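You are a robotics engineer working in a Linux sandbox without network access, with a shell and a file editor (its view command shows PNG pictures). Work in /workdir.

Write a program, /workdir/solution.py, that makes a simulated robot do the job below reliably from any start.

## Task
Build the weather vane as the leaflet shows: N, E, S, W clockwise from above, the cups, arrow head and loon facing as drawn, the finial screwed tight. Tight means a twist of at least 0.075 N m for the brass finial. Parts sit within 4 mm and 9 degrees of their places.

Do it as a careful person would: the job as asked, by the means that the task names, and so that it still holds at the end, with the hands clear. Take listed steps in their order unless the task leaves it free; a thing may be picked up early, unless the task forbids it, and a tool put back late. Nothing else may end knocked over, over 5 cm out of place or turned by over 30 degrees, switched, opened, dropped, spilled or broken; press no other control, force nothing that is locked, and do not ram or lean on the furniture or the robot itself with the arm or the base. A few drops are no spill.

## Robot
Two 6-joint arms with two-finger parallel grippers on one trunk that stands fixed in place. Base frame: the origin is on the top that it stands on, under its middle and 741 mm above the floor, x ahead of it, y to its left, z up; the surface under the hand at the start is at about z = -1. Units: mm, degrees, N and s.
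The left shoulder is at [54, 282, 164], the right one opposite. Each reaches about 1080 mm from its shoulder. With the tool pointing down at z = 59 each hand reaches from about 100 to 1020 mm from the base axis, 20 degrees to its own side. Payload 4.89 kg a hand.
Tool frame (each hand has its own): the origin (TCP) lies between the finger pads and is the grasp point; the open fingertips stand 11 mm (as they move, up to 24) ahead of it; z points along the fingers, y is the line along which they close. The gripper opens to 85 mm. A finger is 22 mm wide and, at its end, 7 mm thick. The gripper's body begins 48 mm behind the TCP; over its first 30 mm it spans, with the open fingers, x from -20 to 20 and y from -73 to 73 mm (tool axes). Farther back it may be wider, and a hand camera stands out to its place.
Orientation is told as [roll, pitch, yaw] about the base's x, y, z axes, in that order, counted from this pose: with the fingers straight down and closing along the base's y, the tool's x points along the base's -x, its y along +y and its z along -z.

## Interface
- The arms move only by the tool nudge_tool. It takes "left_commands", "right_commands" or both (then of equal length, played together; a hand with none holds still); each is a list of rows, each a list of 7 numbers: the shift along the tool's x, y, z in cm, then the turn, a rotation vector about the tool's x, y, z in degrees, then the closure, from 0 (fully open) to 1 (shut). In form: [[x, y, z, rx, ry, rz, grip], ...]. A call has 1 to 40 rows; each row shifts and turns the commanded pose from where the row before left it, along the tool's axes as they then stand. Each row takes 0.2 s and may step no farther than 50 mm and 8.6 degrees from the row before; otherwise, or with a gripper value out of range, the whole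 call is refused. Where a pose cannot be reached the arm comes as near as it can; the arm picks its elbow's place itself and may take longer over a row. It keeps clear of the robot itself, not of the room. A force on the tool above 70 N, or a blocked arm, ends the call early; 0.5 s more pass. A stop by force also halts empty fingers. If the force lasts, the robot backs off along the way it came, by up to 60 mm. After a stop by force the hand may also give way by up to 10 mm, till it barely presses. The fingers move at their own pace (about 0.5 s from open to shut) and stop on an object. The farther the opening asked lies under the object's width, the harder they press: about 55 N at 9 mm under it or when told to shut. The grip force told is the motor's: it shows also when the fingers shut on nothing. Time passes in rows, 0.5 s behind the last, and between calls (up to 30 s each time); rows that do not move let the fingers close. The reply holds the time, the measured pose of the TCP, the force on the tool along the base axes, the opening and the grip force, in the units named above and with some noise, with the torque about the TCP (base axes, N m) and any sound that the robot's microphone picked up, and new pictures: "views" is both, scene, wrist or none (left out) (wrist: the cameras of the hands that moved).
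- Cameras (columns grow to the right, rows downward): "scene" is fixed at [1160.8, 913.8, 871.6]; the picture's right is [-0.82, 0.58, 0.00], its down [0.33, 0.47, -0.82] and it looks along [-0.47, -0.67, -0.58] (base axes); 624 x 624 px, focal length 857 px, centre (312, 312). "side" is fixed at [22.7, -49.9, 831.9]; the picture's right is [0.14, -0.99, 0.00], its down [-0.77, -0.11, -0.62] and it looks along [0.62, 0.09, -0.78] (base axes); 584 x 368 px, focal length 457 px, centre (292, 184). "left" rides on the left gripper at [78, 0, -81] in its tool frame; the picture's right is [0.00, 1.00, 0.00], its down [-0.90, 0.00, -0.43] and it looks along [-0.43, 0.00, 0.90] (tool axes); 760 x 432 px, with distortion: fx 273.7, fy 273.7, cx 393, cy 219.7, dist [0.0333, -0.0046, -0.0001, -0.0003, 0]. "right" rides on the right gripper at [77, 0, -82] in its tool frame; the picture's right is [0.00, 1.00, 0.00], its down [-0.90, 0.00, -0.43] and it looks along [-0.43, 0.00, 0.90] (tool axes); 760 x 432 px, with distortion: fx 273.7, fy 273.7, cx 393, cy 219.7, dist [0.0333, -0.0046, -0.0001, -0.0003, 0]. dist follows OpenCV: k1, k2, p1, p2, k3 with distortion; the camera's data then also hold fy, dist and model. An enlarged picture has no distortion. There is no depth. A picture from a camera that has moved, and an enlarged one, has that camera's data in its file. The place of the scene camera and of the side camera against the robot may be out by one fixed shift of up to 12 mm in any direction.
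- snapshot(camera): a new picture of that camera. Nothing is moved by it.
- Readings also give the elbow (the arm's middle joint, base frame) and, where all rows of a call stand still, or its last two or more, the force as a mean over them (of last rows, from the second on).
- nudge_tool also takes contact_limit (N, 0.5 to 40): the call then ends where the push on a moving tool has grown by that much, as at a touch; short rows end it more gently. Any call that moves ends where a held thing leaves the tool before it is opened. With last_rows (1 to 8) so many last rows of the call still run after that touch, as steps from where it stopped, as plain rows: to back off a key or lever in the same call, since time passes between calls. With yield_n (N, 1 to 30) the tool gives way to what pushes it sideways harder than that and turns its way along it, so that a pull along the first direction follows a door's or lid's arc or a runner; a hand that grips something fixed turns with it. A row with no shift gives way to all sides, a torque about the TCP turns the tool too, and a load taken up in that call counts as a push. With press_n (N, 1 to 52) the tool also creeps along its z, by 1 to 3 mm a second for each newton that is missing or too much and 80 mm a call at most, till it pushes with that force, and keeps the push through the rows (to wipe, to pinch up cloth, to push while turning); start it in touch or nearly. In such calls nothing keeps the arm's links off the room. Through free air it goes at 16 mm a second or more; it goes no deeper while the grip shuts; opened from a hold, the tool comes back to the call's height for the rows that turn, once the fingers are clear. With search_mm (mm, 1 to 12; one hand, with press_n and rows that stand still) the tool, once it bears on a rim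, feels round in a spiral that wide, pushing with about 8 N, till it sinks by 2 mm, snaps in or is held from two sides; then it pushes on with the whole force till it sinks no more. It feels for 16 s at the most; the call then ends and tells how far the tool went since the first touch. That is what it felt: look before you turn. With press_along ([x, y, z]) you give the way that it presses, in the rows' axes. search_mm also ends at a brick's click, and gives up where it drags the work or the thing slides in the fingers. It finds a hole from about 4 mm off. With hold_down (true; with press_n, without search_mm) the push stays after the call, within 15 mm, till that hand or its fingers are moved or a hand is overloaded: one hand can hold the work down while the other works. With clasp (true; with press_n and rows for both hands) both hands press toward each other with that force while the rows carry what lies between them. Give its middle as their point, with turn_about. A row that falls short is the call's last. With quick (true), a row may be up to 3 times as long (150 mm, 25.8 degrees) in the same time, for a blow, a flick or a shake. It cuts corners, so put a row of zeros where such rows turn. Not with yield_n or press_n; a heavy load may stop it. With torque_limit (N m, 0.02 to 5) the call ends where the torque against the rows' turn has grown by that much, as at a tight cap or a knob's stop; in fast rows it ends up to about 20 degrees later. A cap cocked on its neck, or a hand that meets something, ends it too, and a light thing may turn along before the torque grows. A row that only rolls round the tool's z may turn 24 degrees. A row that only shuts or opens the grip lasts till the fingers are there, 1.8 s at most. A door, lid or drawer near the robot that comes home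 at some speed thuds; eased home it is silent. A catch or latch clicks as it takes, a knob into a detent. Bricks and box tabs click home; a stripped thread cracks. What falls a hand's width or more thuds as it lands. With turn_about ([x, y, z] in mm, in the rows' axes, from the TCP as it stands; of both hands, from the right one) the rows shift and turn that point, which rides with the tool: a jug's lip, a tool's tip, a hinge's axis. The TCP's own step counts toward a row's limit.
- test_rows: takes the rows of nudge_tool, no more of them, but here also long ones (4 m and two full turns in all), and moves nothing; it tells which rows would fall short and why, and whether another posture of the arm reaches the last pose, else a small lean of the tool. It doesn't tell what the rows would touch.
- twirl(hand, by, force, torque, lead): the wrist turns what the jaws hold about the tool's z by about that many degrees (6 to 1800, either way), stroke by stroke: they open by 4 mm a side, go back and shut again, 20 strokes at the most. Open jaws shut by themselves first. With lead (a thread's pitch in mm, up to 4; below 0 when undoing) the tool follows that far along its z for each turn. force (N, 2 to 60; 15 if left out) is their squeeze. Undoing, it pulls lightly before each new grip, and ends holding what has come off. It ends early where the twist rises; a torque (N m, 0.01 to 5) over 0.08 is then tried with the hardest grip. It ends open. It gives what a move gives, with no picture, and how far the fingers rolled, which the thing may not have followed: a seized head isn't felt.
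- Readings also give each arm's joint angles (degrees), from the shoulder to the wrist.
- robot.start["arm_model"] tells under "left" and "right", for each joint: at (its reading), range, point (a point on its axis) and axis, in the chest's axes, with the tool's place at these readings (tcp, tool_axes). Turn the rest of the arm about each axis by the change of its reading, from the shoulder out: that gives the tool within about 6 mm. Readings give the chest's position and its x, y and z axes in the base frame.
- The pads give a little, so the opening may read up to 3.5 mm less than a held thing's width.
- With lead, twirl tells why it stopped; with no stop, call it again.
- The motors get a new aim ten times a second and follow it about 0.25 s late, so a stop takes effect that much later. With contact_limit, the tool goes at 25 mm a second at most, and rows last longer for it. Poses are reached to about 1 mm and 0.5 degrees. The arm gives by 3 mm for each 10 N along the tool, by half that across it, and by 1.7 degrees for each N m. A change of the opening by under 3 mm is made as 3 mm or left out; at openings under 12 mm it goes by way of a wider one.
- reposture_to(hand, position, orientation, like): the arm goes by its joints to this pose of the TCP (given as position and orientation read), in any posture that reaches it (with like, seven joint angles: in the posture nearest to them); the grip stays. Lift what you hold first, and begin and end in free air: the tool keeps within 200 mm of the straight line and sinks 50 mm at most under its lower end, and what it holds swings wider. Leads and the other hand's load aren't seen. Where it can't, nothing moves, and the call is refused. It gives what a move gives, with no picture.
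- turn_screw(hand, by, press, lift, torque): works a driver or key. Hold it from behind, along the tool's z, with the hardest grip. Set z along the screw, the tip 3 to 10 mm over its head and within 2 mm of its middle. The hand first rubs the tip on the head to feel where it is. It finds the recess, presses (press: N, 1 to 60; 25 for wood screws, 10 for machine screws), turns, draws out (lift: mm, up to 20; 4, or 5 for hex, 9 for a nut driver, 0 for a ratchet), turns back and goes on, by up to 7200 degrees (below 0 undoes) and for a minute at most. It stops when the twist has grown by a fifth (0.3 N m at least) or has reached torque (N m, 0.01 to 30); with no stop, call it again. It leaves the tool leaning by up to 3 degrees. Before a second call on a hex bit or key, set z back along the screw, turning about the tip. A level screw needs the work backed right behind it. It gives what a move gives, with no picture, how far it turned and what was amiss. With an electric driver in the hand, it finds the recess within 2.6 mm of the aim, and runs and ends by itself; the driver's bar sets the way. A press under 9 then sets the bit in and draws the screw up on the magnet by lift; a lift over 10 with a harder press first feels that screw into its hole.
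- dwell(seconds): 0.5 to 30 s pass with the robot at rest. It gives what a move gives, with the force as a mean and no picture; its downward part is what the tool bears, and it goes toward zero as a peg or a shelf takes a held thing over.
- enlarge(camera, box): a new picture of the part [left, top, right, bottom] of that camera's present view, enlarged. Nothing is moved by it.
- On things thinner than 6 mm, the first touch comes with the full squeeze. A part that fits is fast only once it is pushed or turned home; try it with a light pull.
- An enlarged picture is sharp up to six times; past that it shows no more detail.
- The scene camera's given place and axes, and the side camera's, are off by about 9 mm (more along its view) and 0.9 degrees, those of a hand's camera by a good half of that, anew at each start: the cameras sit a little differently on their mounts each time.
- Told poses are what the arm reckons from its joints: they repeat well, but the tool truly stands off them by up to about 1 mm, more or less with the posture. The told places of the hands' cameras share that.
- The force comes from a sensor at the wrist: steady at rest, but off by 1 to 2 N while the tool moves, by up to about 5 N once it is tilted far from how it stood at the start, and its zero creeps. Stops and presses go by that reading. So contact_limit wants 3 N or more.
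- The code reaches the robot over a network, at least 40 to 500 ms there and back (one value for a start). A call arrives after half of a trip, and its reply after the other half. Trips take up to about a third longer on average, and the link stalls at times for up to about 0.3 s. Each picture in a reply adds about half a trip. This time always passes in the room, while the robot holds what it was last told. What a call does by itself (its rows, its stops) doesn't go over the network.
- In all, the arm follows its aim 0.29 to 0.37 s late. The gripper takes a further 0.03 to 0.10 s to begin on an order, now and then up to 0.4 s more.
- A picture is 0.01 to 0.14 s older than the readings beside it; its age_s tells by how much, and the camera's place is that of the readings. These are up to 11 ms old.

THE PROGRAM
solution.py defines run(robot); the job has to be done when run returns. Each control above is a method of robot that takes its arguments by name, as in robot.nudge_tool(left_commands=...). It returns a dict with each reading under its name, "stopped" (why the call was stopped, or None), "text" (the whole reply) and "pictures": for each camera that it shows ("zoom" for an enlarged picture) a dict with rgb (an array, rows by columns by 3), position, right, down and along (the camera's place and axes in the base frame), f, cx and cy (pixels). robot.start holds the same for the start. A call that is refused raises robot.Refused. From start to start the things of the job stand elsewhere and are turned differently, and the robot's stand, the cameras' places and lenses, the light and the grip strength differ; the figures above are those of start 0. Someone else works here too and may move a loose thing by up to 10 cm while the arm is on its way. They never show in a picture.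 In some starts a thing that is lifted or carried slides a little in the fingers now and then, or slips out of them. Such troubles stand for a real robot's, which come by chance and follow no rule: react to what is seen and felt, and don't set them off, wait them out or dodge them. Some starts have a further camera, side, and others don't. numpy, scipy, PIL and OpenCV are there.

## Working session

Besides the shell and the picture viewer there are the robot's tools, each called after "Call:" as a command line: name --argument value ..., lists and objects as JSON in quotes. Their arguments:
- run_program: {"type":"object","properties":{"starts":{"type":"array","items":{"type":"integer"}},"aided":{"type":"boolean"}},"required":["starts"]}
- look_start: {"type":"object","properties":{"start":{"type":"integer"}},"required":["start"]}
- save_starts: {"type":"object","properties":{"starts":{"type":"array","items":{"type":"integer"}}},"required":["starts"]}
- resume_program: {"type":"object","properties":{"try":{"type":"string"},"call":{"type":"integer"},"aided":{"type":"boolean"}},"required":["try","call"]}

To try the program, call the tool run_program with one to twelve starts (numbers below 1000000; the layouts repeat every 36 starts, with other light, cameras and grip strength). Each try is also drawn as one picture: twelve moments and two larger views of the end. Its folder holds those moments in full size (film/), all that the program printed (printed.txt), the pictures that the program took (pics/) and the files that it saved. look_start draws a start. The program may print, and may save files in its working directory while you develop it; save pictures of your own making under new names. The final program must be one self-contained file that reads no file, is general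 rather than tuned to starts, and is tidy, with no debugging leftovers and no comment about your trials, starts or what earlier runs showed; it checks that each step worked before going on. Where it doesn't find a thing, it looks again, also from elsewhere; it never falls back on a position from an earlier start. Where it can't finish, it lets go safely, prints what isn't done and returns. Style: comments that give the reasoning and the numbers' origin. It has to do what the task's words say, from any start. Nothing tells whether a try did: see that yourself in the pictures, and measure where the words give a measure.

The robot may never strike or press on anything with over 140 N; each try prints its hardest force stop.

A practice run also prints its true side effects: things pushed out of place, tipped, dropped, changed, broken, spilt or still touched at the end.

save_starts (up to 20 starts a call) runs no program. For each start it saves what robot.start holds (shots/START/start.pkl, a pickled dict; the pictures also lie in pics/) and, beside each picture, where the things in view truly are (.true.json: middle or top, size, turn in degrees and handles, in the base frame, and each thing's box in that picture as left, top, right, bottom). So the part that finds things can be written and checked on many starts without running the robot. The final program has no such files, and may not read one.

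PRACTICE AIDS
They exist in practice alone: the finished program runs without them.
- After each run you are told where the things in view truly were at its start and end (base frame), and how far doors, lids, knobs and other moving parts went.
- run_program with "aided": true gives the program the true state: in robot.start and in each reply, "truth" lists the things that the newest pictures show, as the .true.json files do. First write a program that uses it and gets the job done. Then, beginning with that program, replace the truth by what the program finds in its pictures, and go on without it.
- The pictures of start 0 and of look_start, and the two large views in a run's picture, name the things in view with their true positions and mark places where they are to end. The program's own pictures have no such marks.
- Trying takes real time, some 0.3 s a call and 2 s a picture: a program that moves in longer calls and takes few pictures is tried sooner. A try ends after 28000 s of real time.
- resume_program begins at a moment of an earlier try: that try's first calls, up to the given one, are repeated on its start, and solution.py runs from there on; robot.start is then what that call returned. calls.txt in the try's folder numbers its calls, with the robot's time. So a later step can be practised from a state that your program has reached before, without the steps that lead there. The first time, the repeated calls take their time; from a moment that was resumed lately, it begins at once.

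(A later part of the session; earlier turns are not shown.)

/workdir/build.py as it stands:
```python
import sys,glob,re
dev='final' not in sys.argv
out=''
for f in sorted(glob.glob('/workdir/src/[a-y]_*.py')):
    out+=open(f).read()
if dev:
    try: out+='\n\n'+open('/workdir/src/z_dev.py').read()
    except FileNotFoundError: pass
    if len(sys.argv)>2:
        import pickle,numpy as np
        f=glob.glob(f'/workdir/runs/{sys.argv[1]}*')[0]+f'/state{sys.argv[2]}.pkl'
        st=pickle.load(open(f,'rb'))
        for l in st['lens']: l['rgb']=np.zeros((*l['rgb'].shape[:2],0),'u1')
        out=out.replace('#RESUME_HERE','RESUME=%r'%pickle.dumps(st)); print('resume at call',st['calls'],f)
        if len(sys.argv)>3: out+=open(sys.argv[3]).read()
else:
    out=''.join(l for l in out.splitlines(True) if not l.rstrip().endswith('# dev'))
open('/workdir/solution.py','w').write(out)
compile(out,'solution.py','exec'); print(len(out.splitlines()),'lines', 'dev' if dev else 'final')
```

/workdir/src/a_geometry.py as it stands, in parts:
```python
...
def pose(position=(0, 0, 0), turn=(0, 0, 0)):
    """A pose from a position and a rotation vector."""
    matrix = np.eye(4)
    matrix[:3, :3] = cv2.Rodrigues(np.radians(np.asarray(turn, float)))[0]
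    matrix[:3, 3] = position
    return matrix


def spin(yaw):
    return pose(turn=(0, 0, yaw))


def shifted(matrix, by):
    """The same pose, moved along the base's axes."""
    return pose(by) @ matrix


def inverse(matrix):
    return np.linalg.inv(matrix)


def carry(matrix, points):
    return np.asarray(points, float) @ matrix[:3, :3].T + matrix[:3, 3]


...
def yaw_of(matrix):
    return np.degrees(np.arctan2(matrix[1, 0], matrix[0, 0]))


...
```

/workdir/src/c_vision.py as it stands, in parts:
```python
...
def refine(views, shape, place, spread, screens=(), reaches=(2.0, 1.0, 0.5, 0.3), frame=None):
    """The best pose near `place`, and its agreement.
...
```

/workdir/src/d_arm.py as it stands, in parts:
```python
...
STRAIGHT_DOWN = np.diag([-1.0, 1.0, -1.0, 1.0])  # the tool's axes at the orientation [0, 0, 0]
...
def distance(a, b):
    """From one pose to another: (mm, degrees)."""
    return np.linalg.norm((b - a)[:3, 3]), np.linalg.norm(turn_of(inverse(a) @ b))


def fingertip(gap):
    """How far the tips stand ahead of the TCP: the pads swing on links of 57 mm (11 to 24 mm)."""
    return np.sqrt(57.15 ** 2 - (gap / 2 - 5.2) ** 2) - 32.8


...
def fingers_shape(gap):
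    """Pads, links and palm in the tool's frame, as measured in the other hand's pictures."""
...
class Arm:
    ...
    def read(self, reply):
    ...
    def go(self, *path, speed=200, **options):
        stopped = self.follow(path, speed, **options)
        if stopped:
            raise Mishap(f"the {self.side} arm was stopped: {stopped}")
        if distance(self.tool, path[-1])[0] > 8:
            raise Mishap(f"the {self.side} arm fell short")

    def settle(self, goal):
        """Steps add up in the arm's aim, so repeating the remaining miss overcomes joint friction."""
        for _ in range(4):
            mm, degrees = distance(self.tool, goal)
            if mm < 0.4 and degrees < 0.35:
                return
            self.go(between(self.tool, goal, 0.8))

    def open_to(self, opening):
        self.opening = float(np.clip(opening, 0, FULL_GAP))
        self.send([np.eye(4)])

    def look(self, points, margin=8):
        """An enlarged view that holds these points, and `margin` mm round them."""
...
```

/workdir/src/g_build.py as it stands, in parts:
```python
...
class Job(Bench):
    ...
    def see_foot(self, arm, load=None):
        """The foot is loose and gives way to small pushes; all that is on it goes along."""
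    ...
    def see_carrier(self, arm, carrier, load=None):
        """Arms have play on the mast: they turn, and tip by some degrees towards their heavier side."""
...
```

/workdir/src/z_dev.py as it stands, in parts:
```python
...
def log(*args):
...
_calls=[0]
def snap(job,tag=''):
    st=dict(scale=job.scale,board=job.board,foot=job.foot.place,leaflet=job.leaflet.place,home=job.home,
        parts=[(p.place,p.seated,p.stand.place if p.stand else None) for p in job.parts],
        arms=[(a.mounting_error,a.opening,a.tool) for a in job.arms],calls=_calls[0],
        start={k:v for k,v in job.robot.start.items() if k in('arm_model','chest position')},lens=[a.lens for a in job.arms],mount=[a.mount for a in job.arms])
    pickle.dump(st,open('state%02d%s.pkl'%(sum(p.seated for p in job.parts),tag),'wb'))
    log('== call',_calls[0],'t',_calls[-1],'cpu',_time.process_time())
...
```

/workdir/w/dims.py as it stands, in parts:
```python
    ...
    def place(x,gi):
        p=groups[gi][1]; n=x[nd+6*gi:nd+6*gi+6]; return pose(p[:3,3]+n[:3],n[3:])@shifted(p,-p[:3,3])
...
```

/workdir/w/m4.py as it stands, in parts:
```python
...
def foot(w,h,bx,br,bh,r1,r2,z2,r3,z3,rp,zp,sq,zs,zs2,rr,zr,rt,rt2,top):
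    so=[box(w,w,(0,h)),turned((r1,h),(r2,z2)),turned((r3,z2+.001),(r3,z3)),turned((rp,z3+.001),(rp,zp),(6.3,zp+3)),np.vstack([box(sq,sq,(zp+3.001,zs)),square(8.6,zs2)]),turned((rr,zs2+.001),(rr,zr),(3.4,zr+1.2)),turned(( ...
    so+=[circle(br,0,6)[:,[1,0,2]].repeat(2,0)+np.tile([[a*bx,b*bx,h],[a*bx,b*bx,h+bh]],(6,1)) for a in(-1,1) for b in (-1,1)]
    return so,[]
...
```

Call:
resume_program --try "018_start7" --call 626

```text
start 7: the program ran to its end; ended at 1548 s after 97 calls; force stops 0; side effects: none; picture: runs/019_start7/film.png
truly, at the start (base frame, mm): weather vane foot middle [476.0, 139.0, 119.0], turned 101.0 degrees; copper rain skirt middle [671.0, -109.0, 16.0], turned 101.0 degrees; large copper ball middle [654.0, -23.0, 25.0], turned 101.0 degrees; compass cross middle [474.0, -58.0, 13.0], turned 146.0 degrees; mast sleeve middle [596.0, -104.0, 31.0], turned 101.0 degrees; cup rotor middle [398.0, 330.0, 17.0], turned 101.0 degrees; small copper ball middle [505.0, 341.0, 19.0], turned 101.0 degrees; brass thrust ring middle [489.0, 426.0, 18.0], turned 101.0 degrees; vane bar middle [627.0, 168.0, 17.0], turned 101.0 degrees; north letter middle [546.0, -226.0, 34.0], turned 101.0 degrees; east letter middle [698.0, -197.0, 34.0], turned 101.0 degrees; south letter middle [622.0, -212.0, 34.0], turned 101.0 degrees; west letter middle [470.0, -241.0, 34.0], turned 101.0 degrees; wind cup middle [331.0, 494.0, 34.0], turned 101.0 degrees; wind cup middle [402.0, 508.0, 34.0], turned 101.0 degrees; wind cup middle [473.0, 522.0, 34.0], turned 101.0 degrees
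truly, at the end (base frame, mm): weather vane foot middle [480.0, 137.0, 119.0], turned 86.0 degrees; copper rain skirt middle [480.0, 138.0, 38.0], turned 66.0 degrees; large copper ball middle [480.0, 137.0, 66.0], turned 118.0 degrees; compass cross middle [480.0, 137.0, 91.0], turned 88.0 degrees; mast sleeve middle [479.0, 138.0, 122.0], turned 85.0 degrees; cup rotor middle [490.0, 144.0, 156.0], turned 126.0 degrees; small copper ball middle [480.0, 137.0, 179.0], turned 123.0 degrees; brass thrust ring middle [479.0, 137.0, 196.0], turned 102.0 degrees; vane bar middle [480.0, 137.0, 210.0], turned -157.0 degrees; north letter middle [403.0, 140.0, 111.0], turned 178.0 degrees; east letter middle [482.0, 214.0, 111.0], turned 88.0 degrees; south letter middle [557.0, 135.0, 111.0], turned -2.0 degrees; west letter middle [477.0, 60.0, 111.0], turned -92.0 degrees; wind cup middle [483.0, 79.0, 173.0], turned -84.0 degrees; wind cup middle [428.0, 163.0, 173.0], turned 156.0 degrees; wind cup middle [528.0, 168.0, 173.0], turned 36.0 degrees
time_s: 1410.6
left_position: [139.5, 234.0, 700.1]
left_orientation: [-0.1, 0.0, 0.4]
left_ft_force: [-0.1, 0.0, -0.2]
left_mean force: [-0.1, 0.37, -0.21]
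left_torque: [0.02, 0.0, 0.02]
left_finger_gap: 18.2
left_grasp_force: 0.0
left_joint angles: [25.4, -12.9, 0.0, 34.7, 21.9, 89.9, 25.8]
left_elbow: [-28.1, 453.9, 577.8]
right_position: [476.6, 139.6, 254.9]
right_orientation: [0.3, -0.1, -59.0]
right_ft_force: [0.6, 0.4, 1.1]
right_mean force: [0.63, 0.44, 0.89]
right_torque: [-0.06, 0.07, 0.02]
right_finger_gap: 37.6
right_grasp_force: 0.2
right_joint angles: [42.3, 27.2, 0.0, 69.5, 97.0, 90.2, 101.3]
right_elbow: [198.9, -284.2, 542.1]
chest position: [-0.1, 0.0, 164.2]
chest axes: [[1.0, 0.0, 0.0], [0.0, 1.0, 0.0], [0.0, 0.0, 1.0]]
fingers rolled: 200.0
strokes: 2
time_s: 1479.8
left_position: [139.5, 234.0, 700.1]
left_orientation: [-0.1, 0.0, 0.4]
left_ft_force: [-0.1, 0.5, -0.2]
left_mean force: [-0.12, 0.45, -0.11]
left_torque: [-0.05, -0.01, 0.02]
left_finger_gap: 18.2
left_grasp_force: 0.0
left_joint angles: [25.4, -12.9, 0.0, 34.7, 21.9, 89.9, 25.8]
left_elbow: [-28.0, 453.8, 578.0]
right_position: [478.9, 136.1, 253.2]
right_orientation: [0.5, -0.5, 46.4]
right_ft_force: [0.7, 0.7, 0.6]
right_mean force: [0.84, 0.75, 0.7]
right_torque: [-0.09, 0.11, 0.01]
right_finger_gap: 36.0
right_grasp_force: 0.1
right_joint angles: [41.7, 26.8, 0.0, 70.4, 97.7, 89.5, -4.7]
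right_elbow: [197.9, -287.3, 543.2]
chest position: [-0.1, 0.0, 164.2]
chest axes: [[1.0, 0.0, 0.0], [0.0, 1.0, 0.0], [0.0, 0.0, 1.0]]
fingers rolled: 720.0
strokes: 6
time_s: 1538.8
left_position: [139.4, 234.0, 700.1]
left_orientation: [-0.1, 0.0, 0.4]
left_ft_force: [-0.1, 0.5, -0.1]
left_mean force: [-0.07, 0.39, -0.08]
left_torque: [-0.05, -0.01, 0.02]
left_finger_gap: 18.2
left_grasp_force: 0.1
left_joint angles: [25.4, -12.9, 0.0, 34.7, 21.9, 89.9, 25.8]
left_elbow: [-28.9, 453.8, 578.0]
right_position: [479.8, 136.6, 251.1]
right_orientation: [0.1, -0.6, -47.9]
right_ft_force: [1.0, 0.0, 1.0]
right_mean force: [0.96, 0.09, 1.02]
right_torque: [-0.06, 0.21, 0.02]
right_finger_gap: 36.0
right_grasp_force: 0.0
right_joint angles: [42.1, 27.4, 0.0, 69.7, 97.1, 90.6, 90.0]
right_elbow: [200.1, -283.9, 541.1]
chest position: [-0.1, 0.0, 164.2]
chest axes: [[1.0, 0.0, 0.0], [0.0, 1.0, 0.0], [0.0, 0.0, 1.0]]
fingers rolled: 742.0
strokes: 6
stopped: the twist at the wrist rose to the torque asked for
```

```bash
cd /workdir && cat runs/019_start7/log.txt
```

```text
twirl80 (0.4 -0.2 250.9 |-179.8 -0.2 139.9) [0.9, 0.5, 0.3] [-0.04 0.14 0.00] 37.30 -18.40 call 627 1255.10 None [fingers rolled: 80.0 strokes: 2]
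fin 0.91 (0.0 0.2 224.5 |-0.3 -0.1 0.0) #101
twirl80 (0.0 0.2 251.8 |-179.7 -0.0 140.1) [0.3, 0.4, 0.0] [-0.06 0.06 0.00] 37.60 -18.60 call 634 1271.00 None [fingers rolled: 80.0 strokes: 2]
fin 0.91 (0.1 0.1 223.8 |-0.0 -0.2 0.0) #102
twirl80 (0.2 -0.0 251.4 |-179.7 -0.0 140.4) [0.4, -0.1, 0.0] [0.01 0.08 0.00] 36.00 -18.90 call 641 1287.00 None [fingers rolled: 80.0 strokes: 2]
fin 0.92 (0.0 -0.0 223.6 |0.0 -0.1 0.0) #103
twirl80 (0.3 0.3 250.3 |-179.7 -0.0 140.5) [0.6, 0.0, 0.0] [-0.01 0.12 0.03] 37.30 -19.00 call 648 1303.40 None [fingers rolled: 80.0 strokes: 2]
fin 0.91 (-0.0 0.0 223.7 |-0.2 -0.1 0.0) #104
twirl80 (0.4 0.1 250.6 |-179.8 -0.0 140.0) [1.0, 0.5, 0.3] [-0.06 0.13 0.03] 37.60 -18.60 call 653 1317.10 None [fingers rolled: 80.0 strokes: 2]
fin 0.91 (0.1 0.1 223.3 |-0.0 -0.2 0.0) #105
own (0.8 -0.5 250.1 |-179.8 0.3 140.8) [4.6, 2.0, 4.4] [-0.02 0.09 0.02] 24.10 -19.30 call 661 1330.80 None []
fin 0.92 (0.0 0.0 222.8 |-0.0 -0.2 0.0) #106
own (0.6 -0.1 249.8 |-179.7 0.2 140.7) [2.8, -1.5, 4.5] [-0.07 0.13 0.02] 24.40 -19.20 call 668 1343.90 None []
fin 0.92 (0.1 -0.0 222.9 |0.0 -0.1 0.0) #107
own (0.5 0.0 249.9 |-179.9 -0.1 140.3) [0.5, -0.2, 4.4] [-0.11 0.15 0.02] 24.40 -18.90 call 677 1359.40 None []
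fin 0.91 (0.2 0.2 222.4 |-0.1 -0.2 0.0) #108
own (0.8 -0.2 249.6 |-179.8 0.4 140.1) [2.7, 3.6, 4.1] [0.08 0.05 0.00] 24.10 -18.70 call 686 1375.90 None []
fin 0.92 (0.2 0.2 222.1 |-0.2 0.1 0.0) #109
own (0.8 0.1 248.6 |-179.7 0.2 140.4) [2.5, 2.5, 4.5] [0.01 0.14 0.04] 24.40 -19.00 call 695 1391.40 None []
fin 0.91 (0.1 0.1 221.8 |-0.2 -0.2 0.0) #110
twirl (-0.2 0.2 248.3 |179.7 0.1 20.1) [0.6, 0.4, 1.1] [-0.06 0.07 0.02] 37.60 101.30 call 703 1410.60 None [fingers rolled: 200.0 strokes: 2]
fin 0.90 (-0.1 0.1 221.0 |-0.1 0.3 0.0) #111
twirl (-4.0 -1.3 246.6 |179.5 0.5 125.5) [0.7, 0.7, 0.6] [-0.09 0.11 0.01] 36.00 -4.70 call 710 1479.80 None [fingers rolled: 720.0 strokes: 6]
fin 0.26 (0.0 0.1 219.8 |-0.2 0.0 0.0) #112
twirl (-3.7 -2.3 244.5 |179.9 0.6 31.2) [1.0, 0.0, 1.0] [-0.06 0.21 0.02] 36.00 90.00 call 716 1538.80 the twist at the wrist rose to the torque asked for [fingers rolled: 742.0 strokes: 6 stopped: the twist at the wrist rose to the torque asked for]
fin 0.86 (0.0 -0.2 220.8 |1.2 -0.0 0.0) #113
  carrier 0.28 (0.7 0.1 193.2 |1.7 -7.2 7.5) #114
```

```bash
cd /workdir
cat > w/x3.py <<'E'

def resumed(job):
    part=job.parts[-1]; s=job.scale; robot=job.robot; arm=job.right; width=24.4*s
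    def st(tag,r=None):
        if r: arm.read(r)
        r=r or arm.read(robot.dwell(seconds=0.6))
        log(tag,inverse(job.foot.place)@arm.tool,arm.force,r[arm.side+'_torque'],arm.gap,r[arm.side+'_grasp_force'],'call',_calls[0],r['time_s'],r['stopped'])
        return r
    def see(tag,guess):
        view=arm.look(carry(guess,part.shape.corners),margin=14)
        p,sc=refine([view],part.shape,guess,(.2,.2,3,1,1,0.01),[(fingers_shape(round(arm.gap)),arm.tool)])
        log(tag,sc,inverse(job.foot.place)@p,view,part.shape,p); return shifted(guess,(0,0,(p-guess)[2,3]))
    p=part.place
    mid=job.foot.place@spin(180+180*0)@pose((0,0,224*s+1+fingertip(width)))@STRAIGHT_DOWN
    if distance(mid,arm.tool)[1]>90: mid=mid@spin(180)
    for k in range(50):
        arm.open_to(width+8); arm.go(mid@spin(-35)); arm.settle(mid@spin(-35))
        if k%6==0: p=see('fin',shifted(p,(0,0,-1.4*(k>0))))
        arm.open_to(width-4)
        g=1-arm.opening/85
        r=robot.nudge_tool(right_commands=[[0,0,0,0,0,5,g]]*14,press_n=4,torque_limit=0.06); st('own %d'%k,r)
        if r['stopped'] and k>25: break
    part.place=p; snap(job,'c')
    def mean():
        rs=[robot.dwell(seconds=0.5) for _ in range(6)]; arm.read(rs[-1])
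        t=[r['right_torque'][2] for r in rs]; log('   twist %.3f'%np.mean(t),t,yaw_of(inverse(mid)@arm.tool),arm.force)
    print(robot.dwell(seconds=2)['text'])
    mean()
    for k in range(14):
        r=robot.nudge_tool(right_commands=[[0,0,0,0,0,1,g]]*3,press_n=10); st('step',r); mean()
    arm.open_to(width+8); mean(); p=see('fin',p)
    arm.go(shifted(arm.tool,(0,0,80))); arm.go(shifted(mid,(0,0,110))@spin(60)); arm.open_to(85)
    job.see_foot(arm)
    job.see_carrier(arm,job.parts[14])
E
python3 build.py 018_start7 17b w/x3.py
```

```text
resume at call 626 /workdir/runs/018_start7/state17b.pkl
1428 lines dev
```

Call:
resume_program --try "018_start7" --call 626

```text
start 7: the program ran to its end; ended at 1883 s after 355 calls; force stops 0; side effects: none; picture: runs/020_start7/film.png
truly, at the start (base frame, mm): weather vane foot middle [476.0, 139.0, 119.0], turned 101.0 degrees; copper rain skirt middle [671.0, -109.0, 16.0], turned 101.0 degrees; large copper ball middle [654.0, -23.0, 25.0], turned 101.0 degrees; compass cross middle [474.0, -58.0, 13.0], turned 146.0 degrees; mast sleeve middle [596.0, -104.0, 31.0], turned 101.0 degrees; cup rotor middle [398.0, 330.0, 17.0], turned 101.0 degrees; small copper ball middle [505.0, 341.0, 19.0], turned 101.0 degrees; brass thrust ring middle [489.0, 426.0, 18.0], turned 101.0 degrees; vane bar middle [627.0, 168.0, 17.0], turned 101.0 degrees; north letter middle [546.0, -226.0, 34.0], turned 101.0 degrees; east letter middle [698.0, -197.0, 34.0], turned 101.0 degrees; south letter middle [622.0, -212.0, 34.0], turned 101.0 degrees; west letter middle [470.0, -241.0, 34.0], turned 101.0 degrees; wind cup middle [331.0, 494.0, 34.0], turned 101.0 degrees; wind cup middle [402.0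, 508.0, 34.0], turned 101.0 degrees; wind cup middle [473.0, 522.0, 34.0], turned 101.0 degrees
truly, at the end (base frame, mm): weather vane foot middle [478.0, 140.0, 119.0], turned 100.0 degrees; copper rain skirt middle [478.0, 141.0, 38.0], turned 79.0 degrees; large copper ball middle [478.0, 140.0, 66.0], turned 131.0 degrees; compass cross middle [478.0, 140.0, 91.0], turned 100.0 degrees; mast sleeve middle [478.0, 140.0, 122.0], turned 96.0 degrees; cup rotor middle [491.0, 142.0, 156.0], turned 99.0 degrees; small copper ball middle [478.0, 140.0, 179.0], turned 96.0 degrees; brass thrust ring middle [477.0, 140.0, 196.0], turned 66.0 degrees; vane bar middle [478.0, 141.0, 210.0], turned 100.0 degrees; north letter middle [402.0, 127.0, 111.0], turned -170.0 degrees; east letter middle [464.0, 216.0, 111.0], turned 100.0 degrees; south letter middle [554.0, 153.0, 111.0], turned 10.0 degrees; west letter middle [492.0, 64.0, 111.0], turned -81.0 degrees; wind cup middle [456.0, 86.0, 173.0], turned -110.0 degrees; wind cup middle [444.0, 186.0, 173.0], turned 130.0 degrees; wind cup middle [536.0, 148.0, 173.0], turned 10.0 degrees
time_s: 1717.4
left_position: [139.6, 233.9, 700.1]
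left_orientation: [-0.1, 0.0, 0.4]
left_ft_force: [0.1, 0.5, 0.0]
left_mean force: [-0.06, 0.33, -0.17]
left_torque: [-0.05, 0.02, 0.02]
left_finger_gap: 18.2
left_grasp_force: 0.0
left_joint angles: [25.4, -12.9, 0.0, 34.7, 21.9, 89.9, 25.8]
left_elbow: [-29.1, 453.9, 578.0]
right_position: [477.0, 139.6, 247.6]
right_orientation: [0.0, 0.2, 124.1]
right_ft_force: [0.6, 0.1, 1.2]
right_mean force: [0.75, 0.29, 1.11]
right_torque: [0.02, 0.1, -0.03]
right_finger_gap: 24.1
right_grasp_force: 29.4
right_joint angles: [42.3, 27.6, 0.0, 69.9, 97.4, 90.2, -81.8]
right_elbow: [201.0, -282.1, 541.1]
chest position: [-0.1, 0.0, 164.2]
chest axes: [[1.0, 0.0, 0.0], [0.0, 1.0, 0.0], [0.0, 0.0, 1.0]]
```

```bash
cd /workdir && cat runs/020_start7/log.txt | cut -c1-220
```

```text
fin 0.91 (0.1 0.1 224.5 |0.2 -0.0 0.0) #101
own 0 (-0.2 0.1 240.3 |179.7 -0.0 145.2) [0.8, -0.1, 2.8] [-0.06 0.20 0.03] 24.40 30.00 call 635 1260.30 None
own 1 (-0.1 0.3 240.7 |-179.9 -0.1 144.9) [0.8, 0.5, 2.5] [-0.06 0.17 0.00] 24.10 29.50 call 639 1270.20 None
own 2 (-0.1 0.6 240.9 |-179.9 -0.0 145.1) [0.2, 0.4, 3.2] [-0.04 0.08 0.03] 24.40 29.60 call 647 1284.60 None
own 3 (0.1 0.2 240.5 |-179.9 0.1 145.1) [0.5, 0.0, 3.5] [-0.01 0.14 0.03] 24.40 29.80 call 651 1294.10 None
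own 4 (-0.1 0.0 240.8 |-179.9 0.2 145.2) [-0.4, 0.8, 3.6] [-0.14 0.04 0.02] 24.10 29.40 call 655 1303.50 None
own 5 (-0.2 0.1 241.0 |179.8 -0.1 145.0) [0.6, 0.7, 3.1] [-0.11 0.07 0.03] 24.40 29.90 call 663 1319.00 None
fin 0.92 (0.1 0.2 223.0 |0.1 -0.1 0.0) #102
own 6 (-0.3 0.3 240.9 |179.8 -0.1 144.9) [0.9, 0.0, 3.3] [-0.07 0.15 0.02] 24.40 30.10 call 672 1334.20 None
own 7 (0.1 0.1 240.4 |180.0 -0.1 145.1) [0.2, 0.6, 3.5] [-0.09 0.07 0.02] 24.10 29.30 call 678 1346.20 None
own 8 (0.1 0.1 240.9 |180.0 -0.0 144.8) [0.2, 0.2, 5.6] [-0.08 0.13 0.03] 24.40 29.90 call 685 1360.30 None
own 9 (0.0 0.0 241.0 |180.0 0.1 144.9) [0.2, 0.1, 5.4] [-0.10 0.16 0.04] 24.40 29.50 call 691 1373.00 None
own 10 (0.1 -0.0 240.5 |180.0 0.2 144.7) [0.0, -0.2, 3.4] [-0.04 0.13 0.02] 24.10 29.30 call 697 1385.20 None
own 11 (0.2 -0.1 240.7 |-179.8 0.1 145.0) [0.8, 0.0, 5.3] [-0.06 0.22 0.05] 24.40 29.90 call 705 1400.40 None
fin 0.91 (0.2 0.0 221.5 |0.2 -0.0 0.0) #103
own 12 (0.2 0.2 240.7 |-179.8 0.1 145.1) [0.7, 0.8, 3.1] [-0.07 0.15 0.02] 24.40 29.70 call 714 1416.50 None
own 13 (0.2 -0.1 240.2 |-179.9 0.1 145.0) [0.8, 0.6, 3.4] [-0.08 0.17 0.03] 24.10 29.50 call 719 1427.30 None
own 14 (0.2 0.1 240.6 |180.0 0.1 144.8) [0.5, 0.2, 5.2] [-0.11 0.18 0.00] 24.40 29.70 call 724 1440.00 None
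own 15 (0.0 0.1 240.1 |-179.9 0.1 145.0) [0.9, 0.2, 6.3] [-0.05 0.24 0.02] 24.40 30.40 call 731 1453.60 None
own 16 (0.2 -0.1 240.7 |-179.9 0.2 144.9) [0.4, 0.1, 5.5] [-0.06 0.18 0.03] 24.10 29.50 call 738 1468.70 None
own 17 (0.1 -0.1 240.8 |-179.8 -0.3 145.1) [1.5, 0.5, 3.1] [0.03 0.15 0.02] 24.40 29.60 call 743 1479.80 None
fin 0.91 (0.2 -0.0 220.1 |0.3 0.0 0.0) #104
own 18 (0.3 -0.0 240.9 |180.0 0.1 145.3) [0.3, 0.0, 5.9] [-0.09 0.14 0.03] 24.40 29.80 call 752 1495.20 None
own 19 (0.1 -0.2 241.0 |-179.9 -0.2 145.0) [1.3, 1.1, 3.6] [-0.12 0.18 0.03] 24.10 29.40 call 760 1509.80 None
own 20 (0.2 -0.1 240.4 |180.0 0.0 -162.4) [1.2, 0.8, 1.7] [-0.11 0.15 0.00] 24.40 29.60 call 765 1518.80 stopped in row 4 (right hand): the torque grew by the amount asked; the commanded pose is now the measured one
own 21 (0.2 -0.1 240.2 |180.0 -0.0 144.9) [0.8, 0.3, 3.5] [-0.08 0.19 0.03] 24.40 29.70 call 773 1532.80 None
own 22 (0.1 -0.1 240.4 |179.9 0.1 145.0) [0.3, 0.0, 4.0] [-0.04 0.12 0.03] 24.10 28.80 call 777 1542.70 None
own 23 (0.1 -0.1 240.9 |179.9 0.2 145.0) [0.0, -0.5, 5.5] [-0.06 0.13 0.02] 24.80 30.60 call 782 1554.60 None
fin 0.92 (0.2 0.1 218.9 |0.0 -0.1 0.0) #105
own 24 (0.4 -0.3 240.3 |179.9 0.2 145.2) [1.9, 1.9, 5.9] [-0.04 0.15 0.03] 24.10 29.20 call 791 1570.10 None
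own 25 (0.4 -0.1 240.2 |179.7 0.1 145.0) [0.6, -0.3, 3.8] [-0.01 0.15 0.02] 24.10 29.70 call 799 1585.70 None
own 26 (-0.1 0.1 240.5 |179.9 -0.0 145.2) [1.2, -0.4, 3.3] [-0.01 0.21 0.01] 24.80 35.20 call 803 1595.80 None
own 27 (0.6 -0.2 240.9 |179.8 0.1 144.9) [0.9, -0.4, 5.6] [-0.09 0.20 0.03] 24.40 29.10 call 811 1610.40 None
own 28 (-0.0 -0.1 240.2 |-179.9 -0.0 145.0) [1.2, 0.1, 3.9] [-0.01 0.22 0.02] 24.40 29.10 call 819 1625.20 None
own 29 (0.2 -0.1 240.5 |-179.9 0.1 145.0) [0.8, 0.5, 3.5] [-0.08 0.19 0.01] 24.80 35.80 call 823 1635.20 None
fin 0.91 (0.1 -0.0 217.0 |0.2 -0.2 0.0) #106
own 30 (-0.1 -0.3 240.3 |180.0 0.2 145.2) [1.1, 0.1, 3.8] [-0.07 0.23 0.03] 24.10 29.20 call 832 1650.20 None
own 31 (0.0 0.0 240.6 |-179.9 -0.4 144.9) [1.4, 0.5, 3.7] [0.03 0.35 0.02] 24.40 29.40 call 836 1659.80 None
own 32 (0.0 0.0 240.3 |-179.8 0.2 144.9) [0.8, 0.0, 4.0] [-0.01 0.18 0.03] 24.80 35.90 call 844 1675.20 None
own 33 (-0.0 -0.1 240.7 |179.9 0.1 144.9) [0.7, -0.2, 3.5] [-0.01 0.13 0.01] 24.10 30.00 call 848 1684.90 None
own 34 (-0.1 0.0 240.3 |179.8 0.1 145.0) [0.8, -0.8, 3.8] [0.03 0.20 0.03] 24.40 29.30 call 853 1695.50 None
own 35 (-0.1 0.1 240.3 |180.0 -0.3 144.9) [1.6, 0.1, 4.1] [0.05 0.32 0.02] 24.80 35.20 call 857 1705.00 None
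fin 0.93 (0.2 0.1 215.9 |0.2 -0.1 0.0) #107
own 36 (-0.2 -0.1 241.0 |180.0 -0.2 -156.8) [0.6, 0.0, 1.5] [0.05 0.07 -0.06] 24.10 29.80 call 863 1714.50 stopped in row 3 (right hand): the torque grew by the amount asked; the commanded pose is now the measured one
== call 863 t 1714.50 cpu 1.81
   twist -0.007 [-0.02 -0.01 -0.01 -0.01 0.00 0.01] -23.29 [0.5, 0.2, 1.3]
step (-0.2 -0.1 241.0 |180.0 -0.2 -159.6) [0.6, -1.0, 9.1] [-0.04 0.29 0.08] 24.10 29.70 call 871 1727.40 None
   twist 0.065 [0.06 0.06 0.07 0.06 0.07 0.07] -20.39 [0.8, -0.7, 9.3]
step (-0.2 -0.2 241.0 |179.9 -0.1 -162.4) [0.4, -0.8, 9.1] [-0.07 0.29 0.09] 24.10 29.50 call 878 1737.20 None
   twist 0.090 [0.08 0.09 0.09 0.09 0.10 0.09] -17.59 [1.2, -1.0, 9.5]
step (-0.1 -0.2 240.9 |180.0 -0.2 -165.3) [0.5, -0.9, 9.0] [-0.07 0.30 0.10] 24.10 28.50 call 885 1747.10 None
   twist 0.093 [0.09 0.08 0.10 0.10 0.10 0.09] -14.69 [0.8, -0.7, 8.7]
step (-0.0 -0.2 240.8 |-179.8 -0.1 -167.7) [-0.2, -1.7, 10.3] [-0.07 0.22 0.42] 24.10 29.80 call 892 1757.00 None
   twist 0.333 [0.43 0.34 0.35 0.32 0.32 0.24] -12.09 [-0.2, -0.7, 10.4]
step (0.3 -0.2 240.5 |-179.7 -0.1 -170.7) [0.3, -1.5, 8.2] [-0.06 0.30 0.39] 24.40 29.70 call 899 1767.00 None
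   twist 0.303 [0.38 0.33 0.28 0.32 0.26 0.25] -9.09 [0.4, -1.3, 8.1]
step (0.3 -0.2 240.2 |-179.5 -0.1 -173.8) [0.8, 1.1, 10.5] [-0.03 0.20 0.36] 24.40 31.10 call 906 1776.80 None
   twist 0.248 [0.32 0.26 0.26 0.25 0.21 0.19] -5.99 [0.7, 1.1, 10.5]
step (0.0 -0.3 240.0 |-179.9 -0.2 -177.1) [0.6, -1.4, 9.2] [-0.02 0.28 0.24] 24.80 31.20 call 913 1786.80 None
   twist 0.225 [0.25 0.25 0.25 0.20 0.18 0.22] -2.79 [0.4, -1.4, 9.1]
step (0.0 -0.4 239.8 |-179.8 -0.1 -179.8) [2.4, 1.0, 8.7] [0.03 0.29 0.29] 24.80 31.90 call 920 1796.80 None
   twist 0.217 [0.27 0.23 0.22 0.21 0.19 0.18] 0.01 [2.1, 1.0, 8.5]
step (0.1 -0.3 239.6 |-179.7 -0.3 176.7) [-0.4, -0.7, 9.1] [-0.14 0.22 0.23] 24.40 31.40 call 927 1806.70 None
   twist 0.167 [0.21 0.18 0.17 0.15 0.15 0.14] 3.51 [0.3, -0.7, 8.8]
step (0.0 -0.3 239.4 |-179.7 -0.3 173.7) [1.7, 1.5, 10.6] [-0.06 0.26 0.19] 24.40 30.20 call 934 1816.50 None
   twist 0.092 [0.17 0.13 0.08 0.06 0.06 0.05] 6.61 [1.6, 1.6, 10.2]
step (0.1 -0.3 239.2 |-179.5 -0.1 170.8) [-0.8, -1.8, 9.1] [0.03 0.20 0.16] 24.40 29.20 call 941 1826.70 None
   twist 0.068 [0.13 0.09 0.07 0.05 0.04 0.03] 9.51 [-0.2, -1.1, 8.7]
step (0.1 -0.8 239.0 |-179.5 0.0 167.8) [1.3, 1.5, 8.8] [-0.06 0.26 0.17] 24.10 28.70 call 948 1836.60 None
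   twist 0.092 [0.13 0.11 0.10 0.08 0.06 0.07] 12.41 [1.2, 1.0, 8.4]
step (0.1 -0.8 238.7 |-179.7 -0.1 164.9) [-0.3, -1.5, 8.6] [-0.05 0.28 0.28] 24.10 29.10 call 955 1846.60 None
   twist 0.197 [0.26 0.27 0.21 0.19 0.13 0.12] 15.51 [0.6, -1.3, 8.4]
step (0.0 -0.9 238.6 |-179.8 0.0 162.4) [1.7, 0.8, 10.0] [0.00 0.22 0.40] 24.10 29.10 call 962 1856.50 None
   twist 0.303 [0.39 0.37 0.31 0.26 0.24 0.25] 17.91 [1.1, 0.4, 10.1]
   twist -0.010 [0.00 -0.01 -0.02 -0.01 -0.01 -0.01] 17.81 [1.6, 0.1, 1.1]
fin 0.88 (-0.1 -0.5 216.7 |0.6 -0.3 0.0) #108
  foot 0.95 (0.4 -0.7 0.0 |0.0 0.0 -1.2) #109
  carrier 0.94 (0.3 0.1 193.6 |-1.4 1.2 0.3) #110
```

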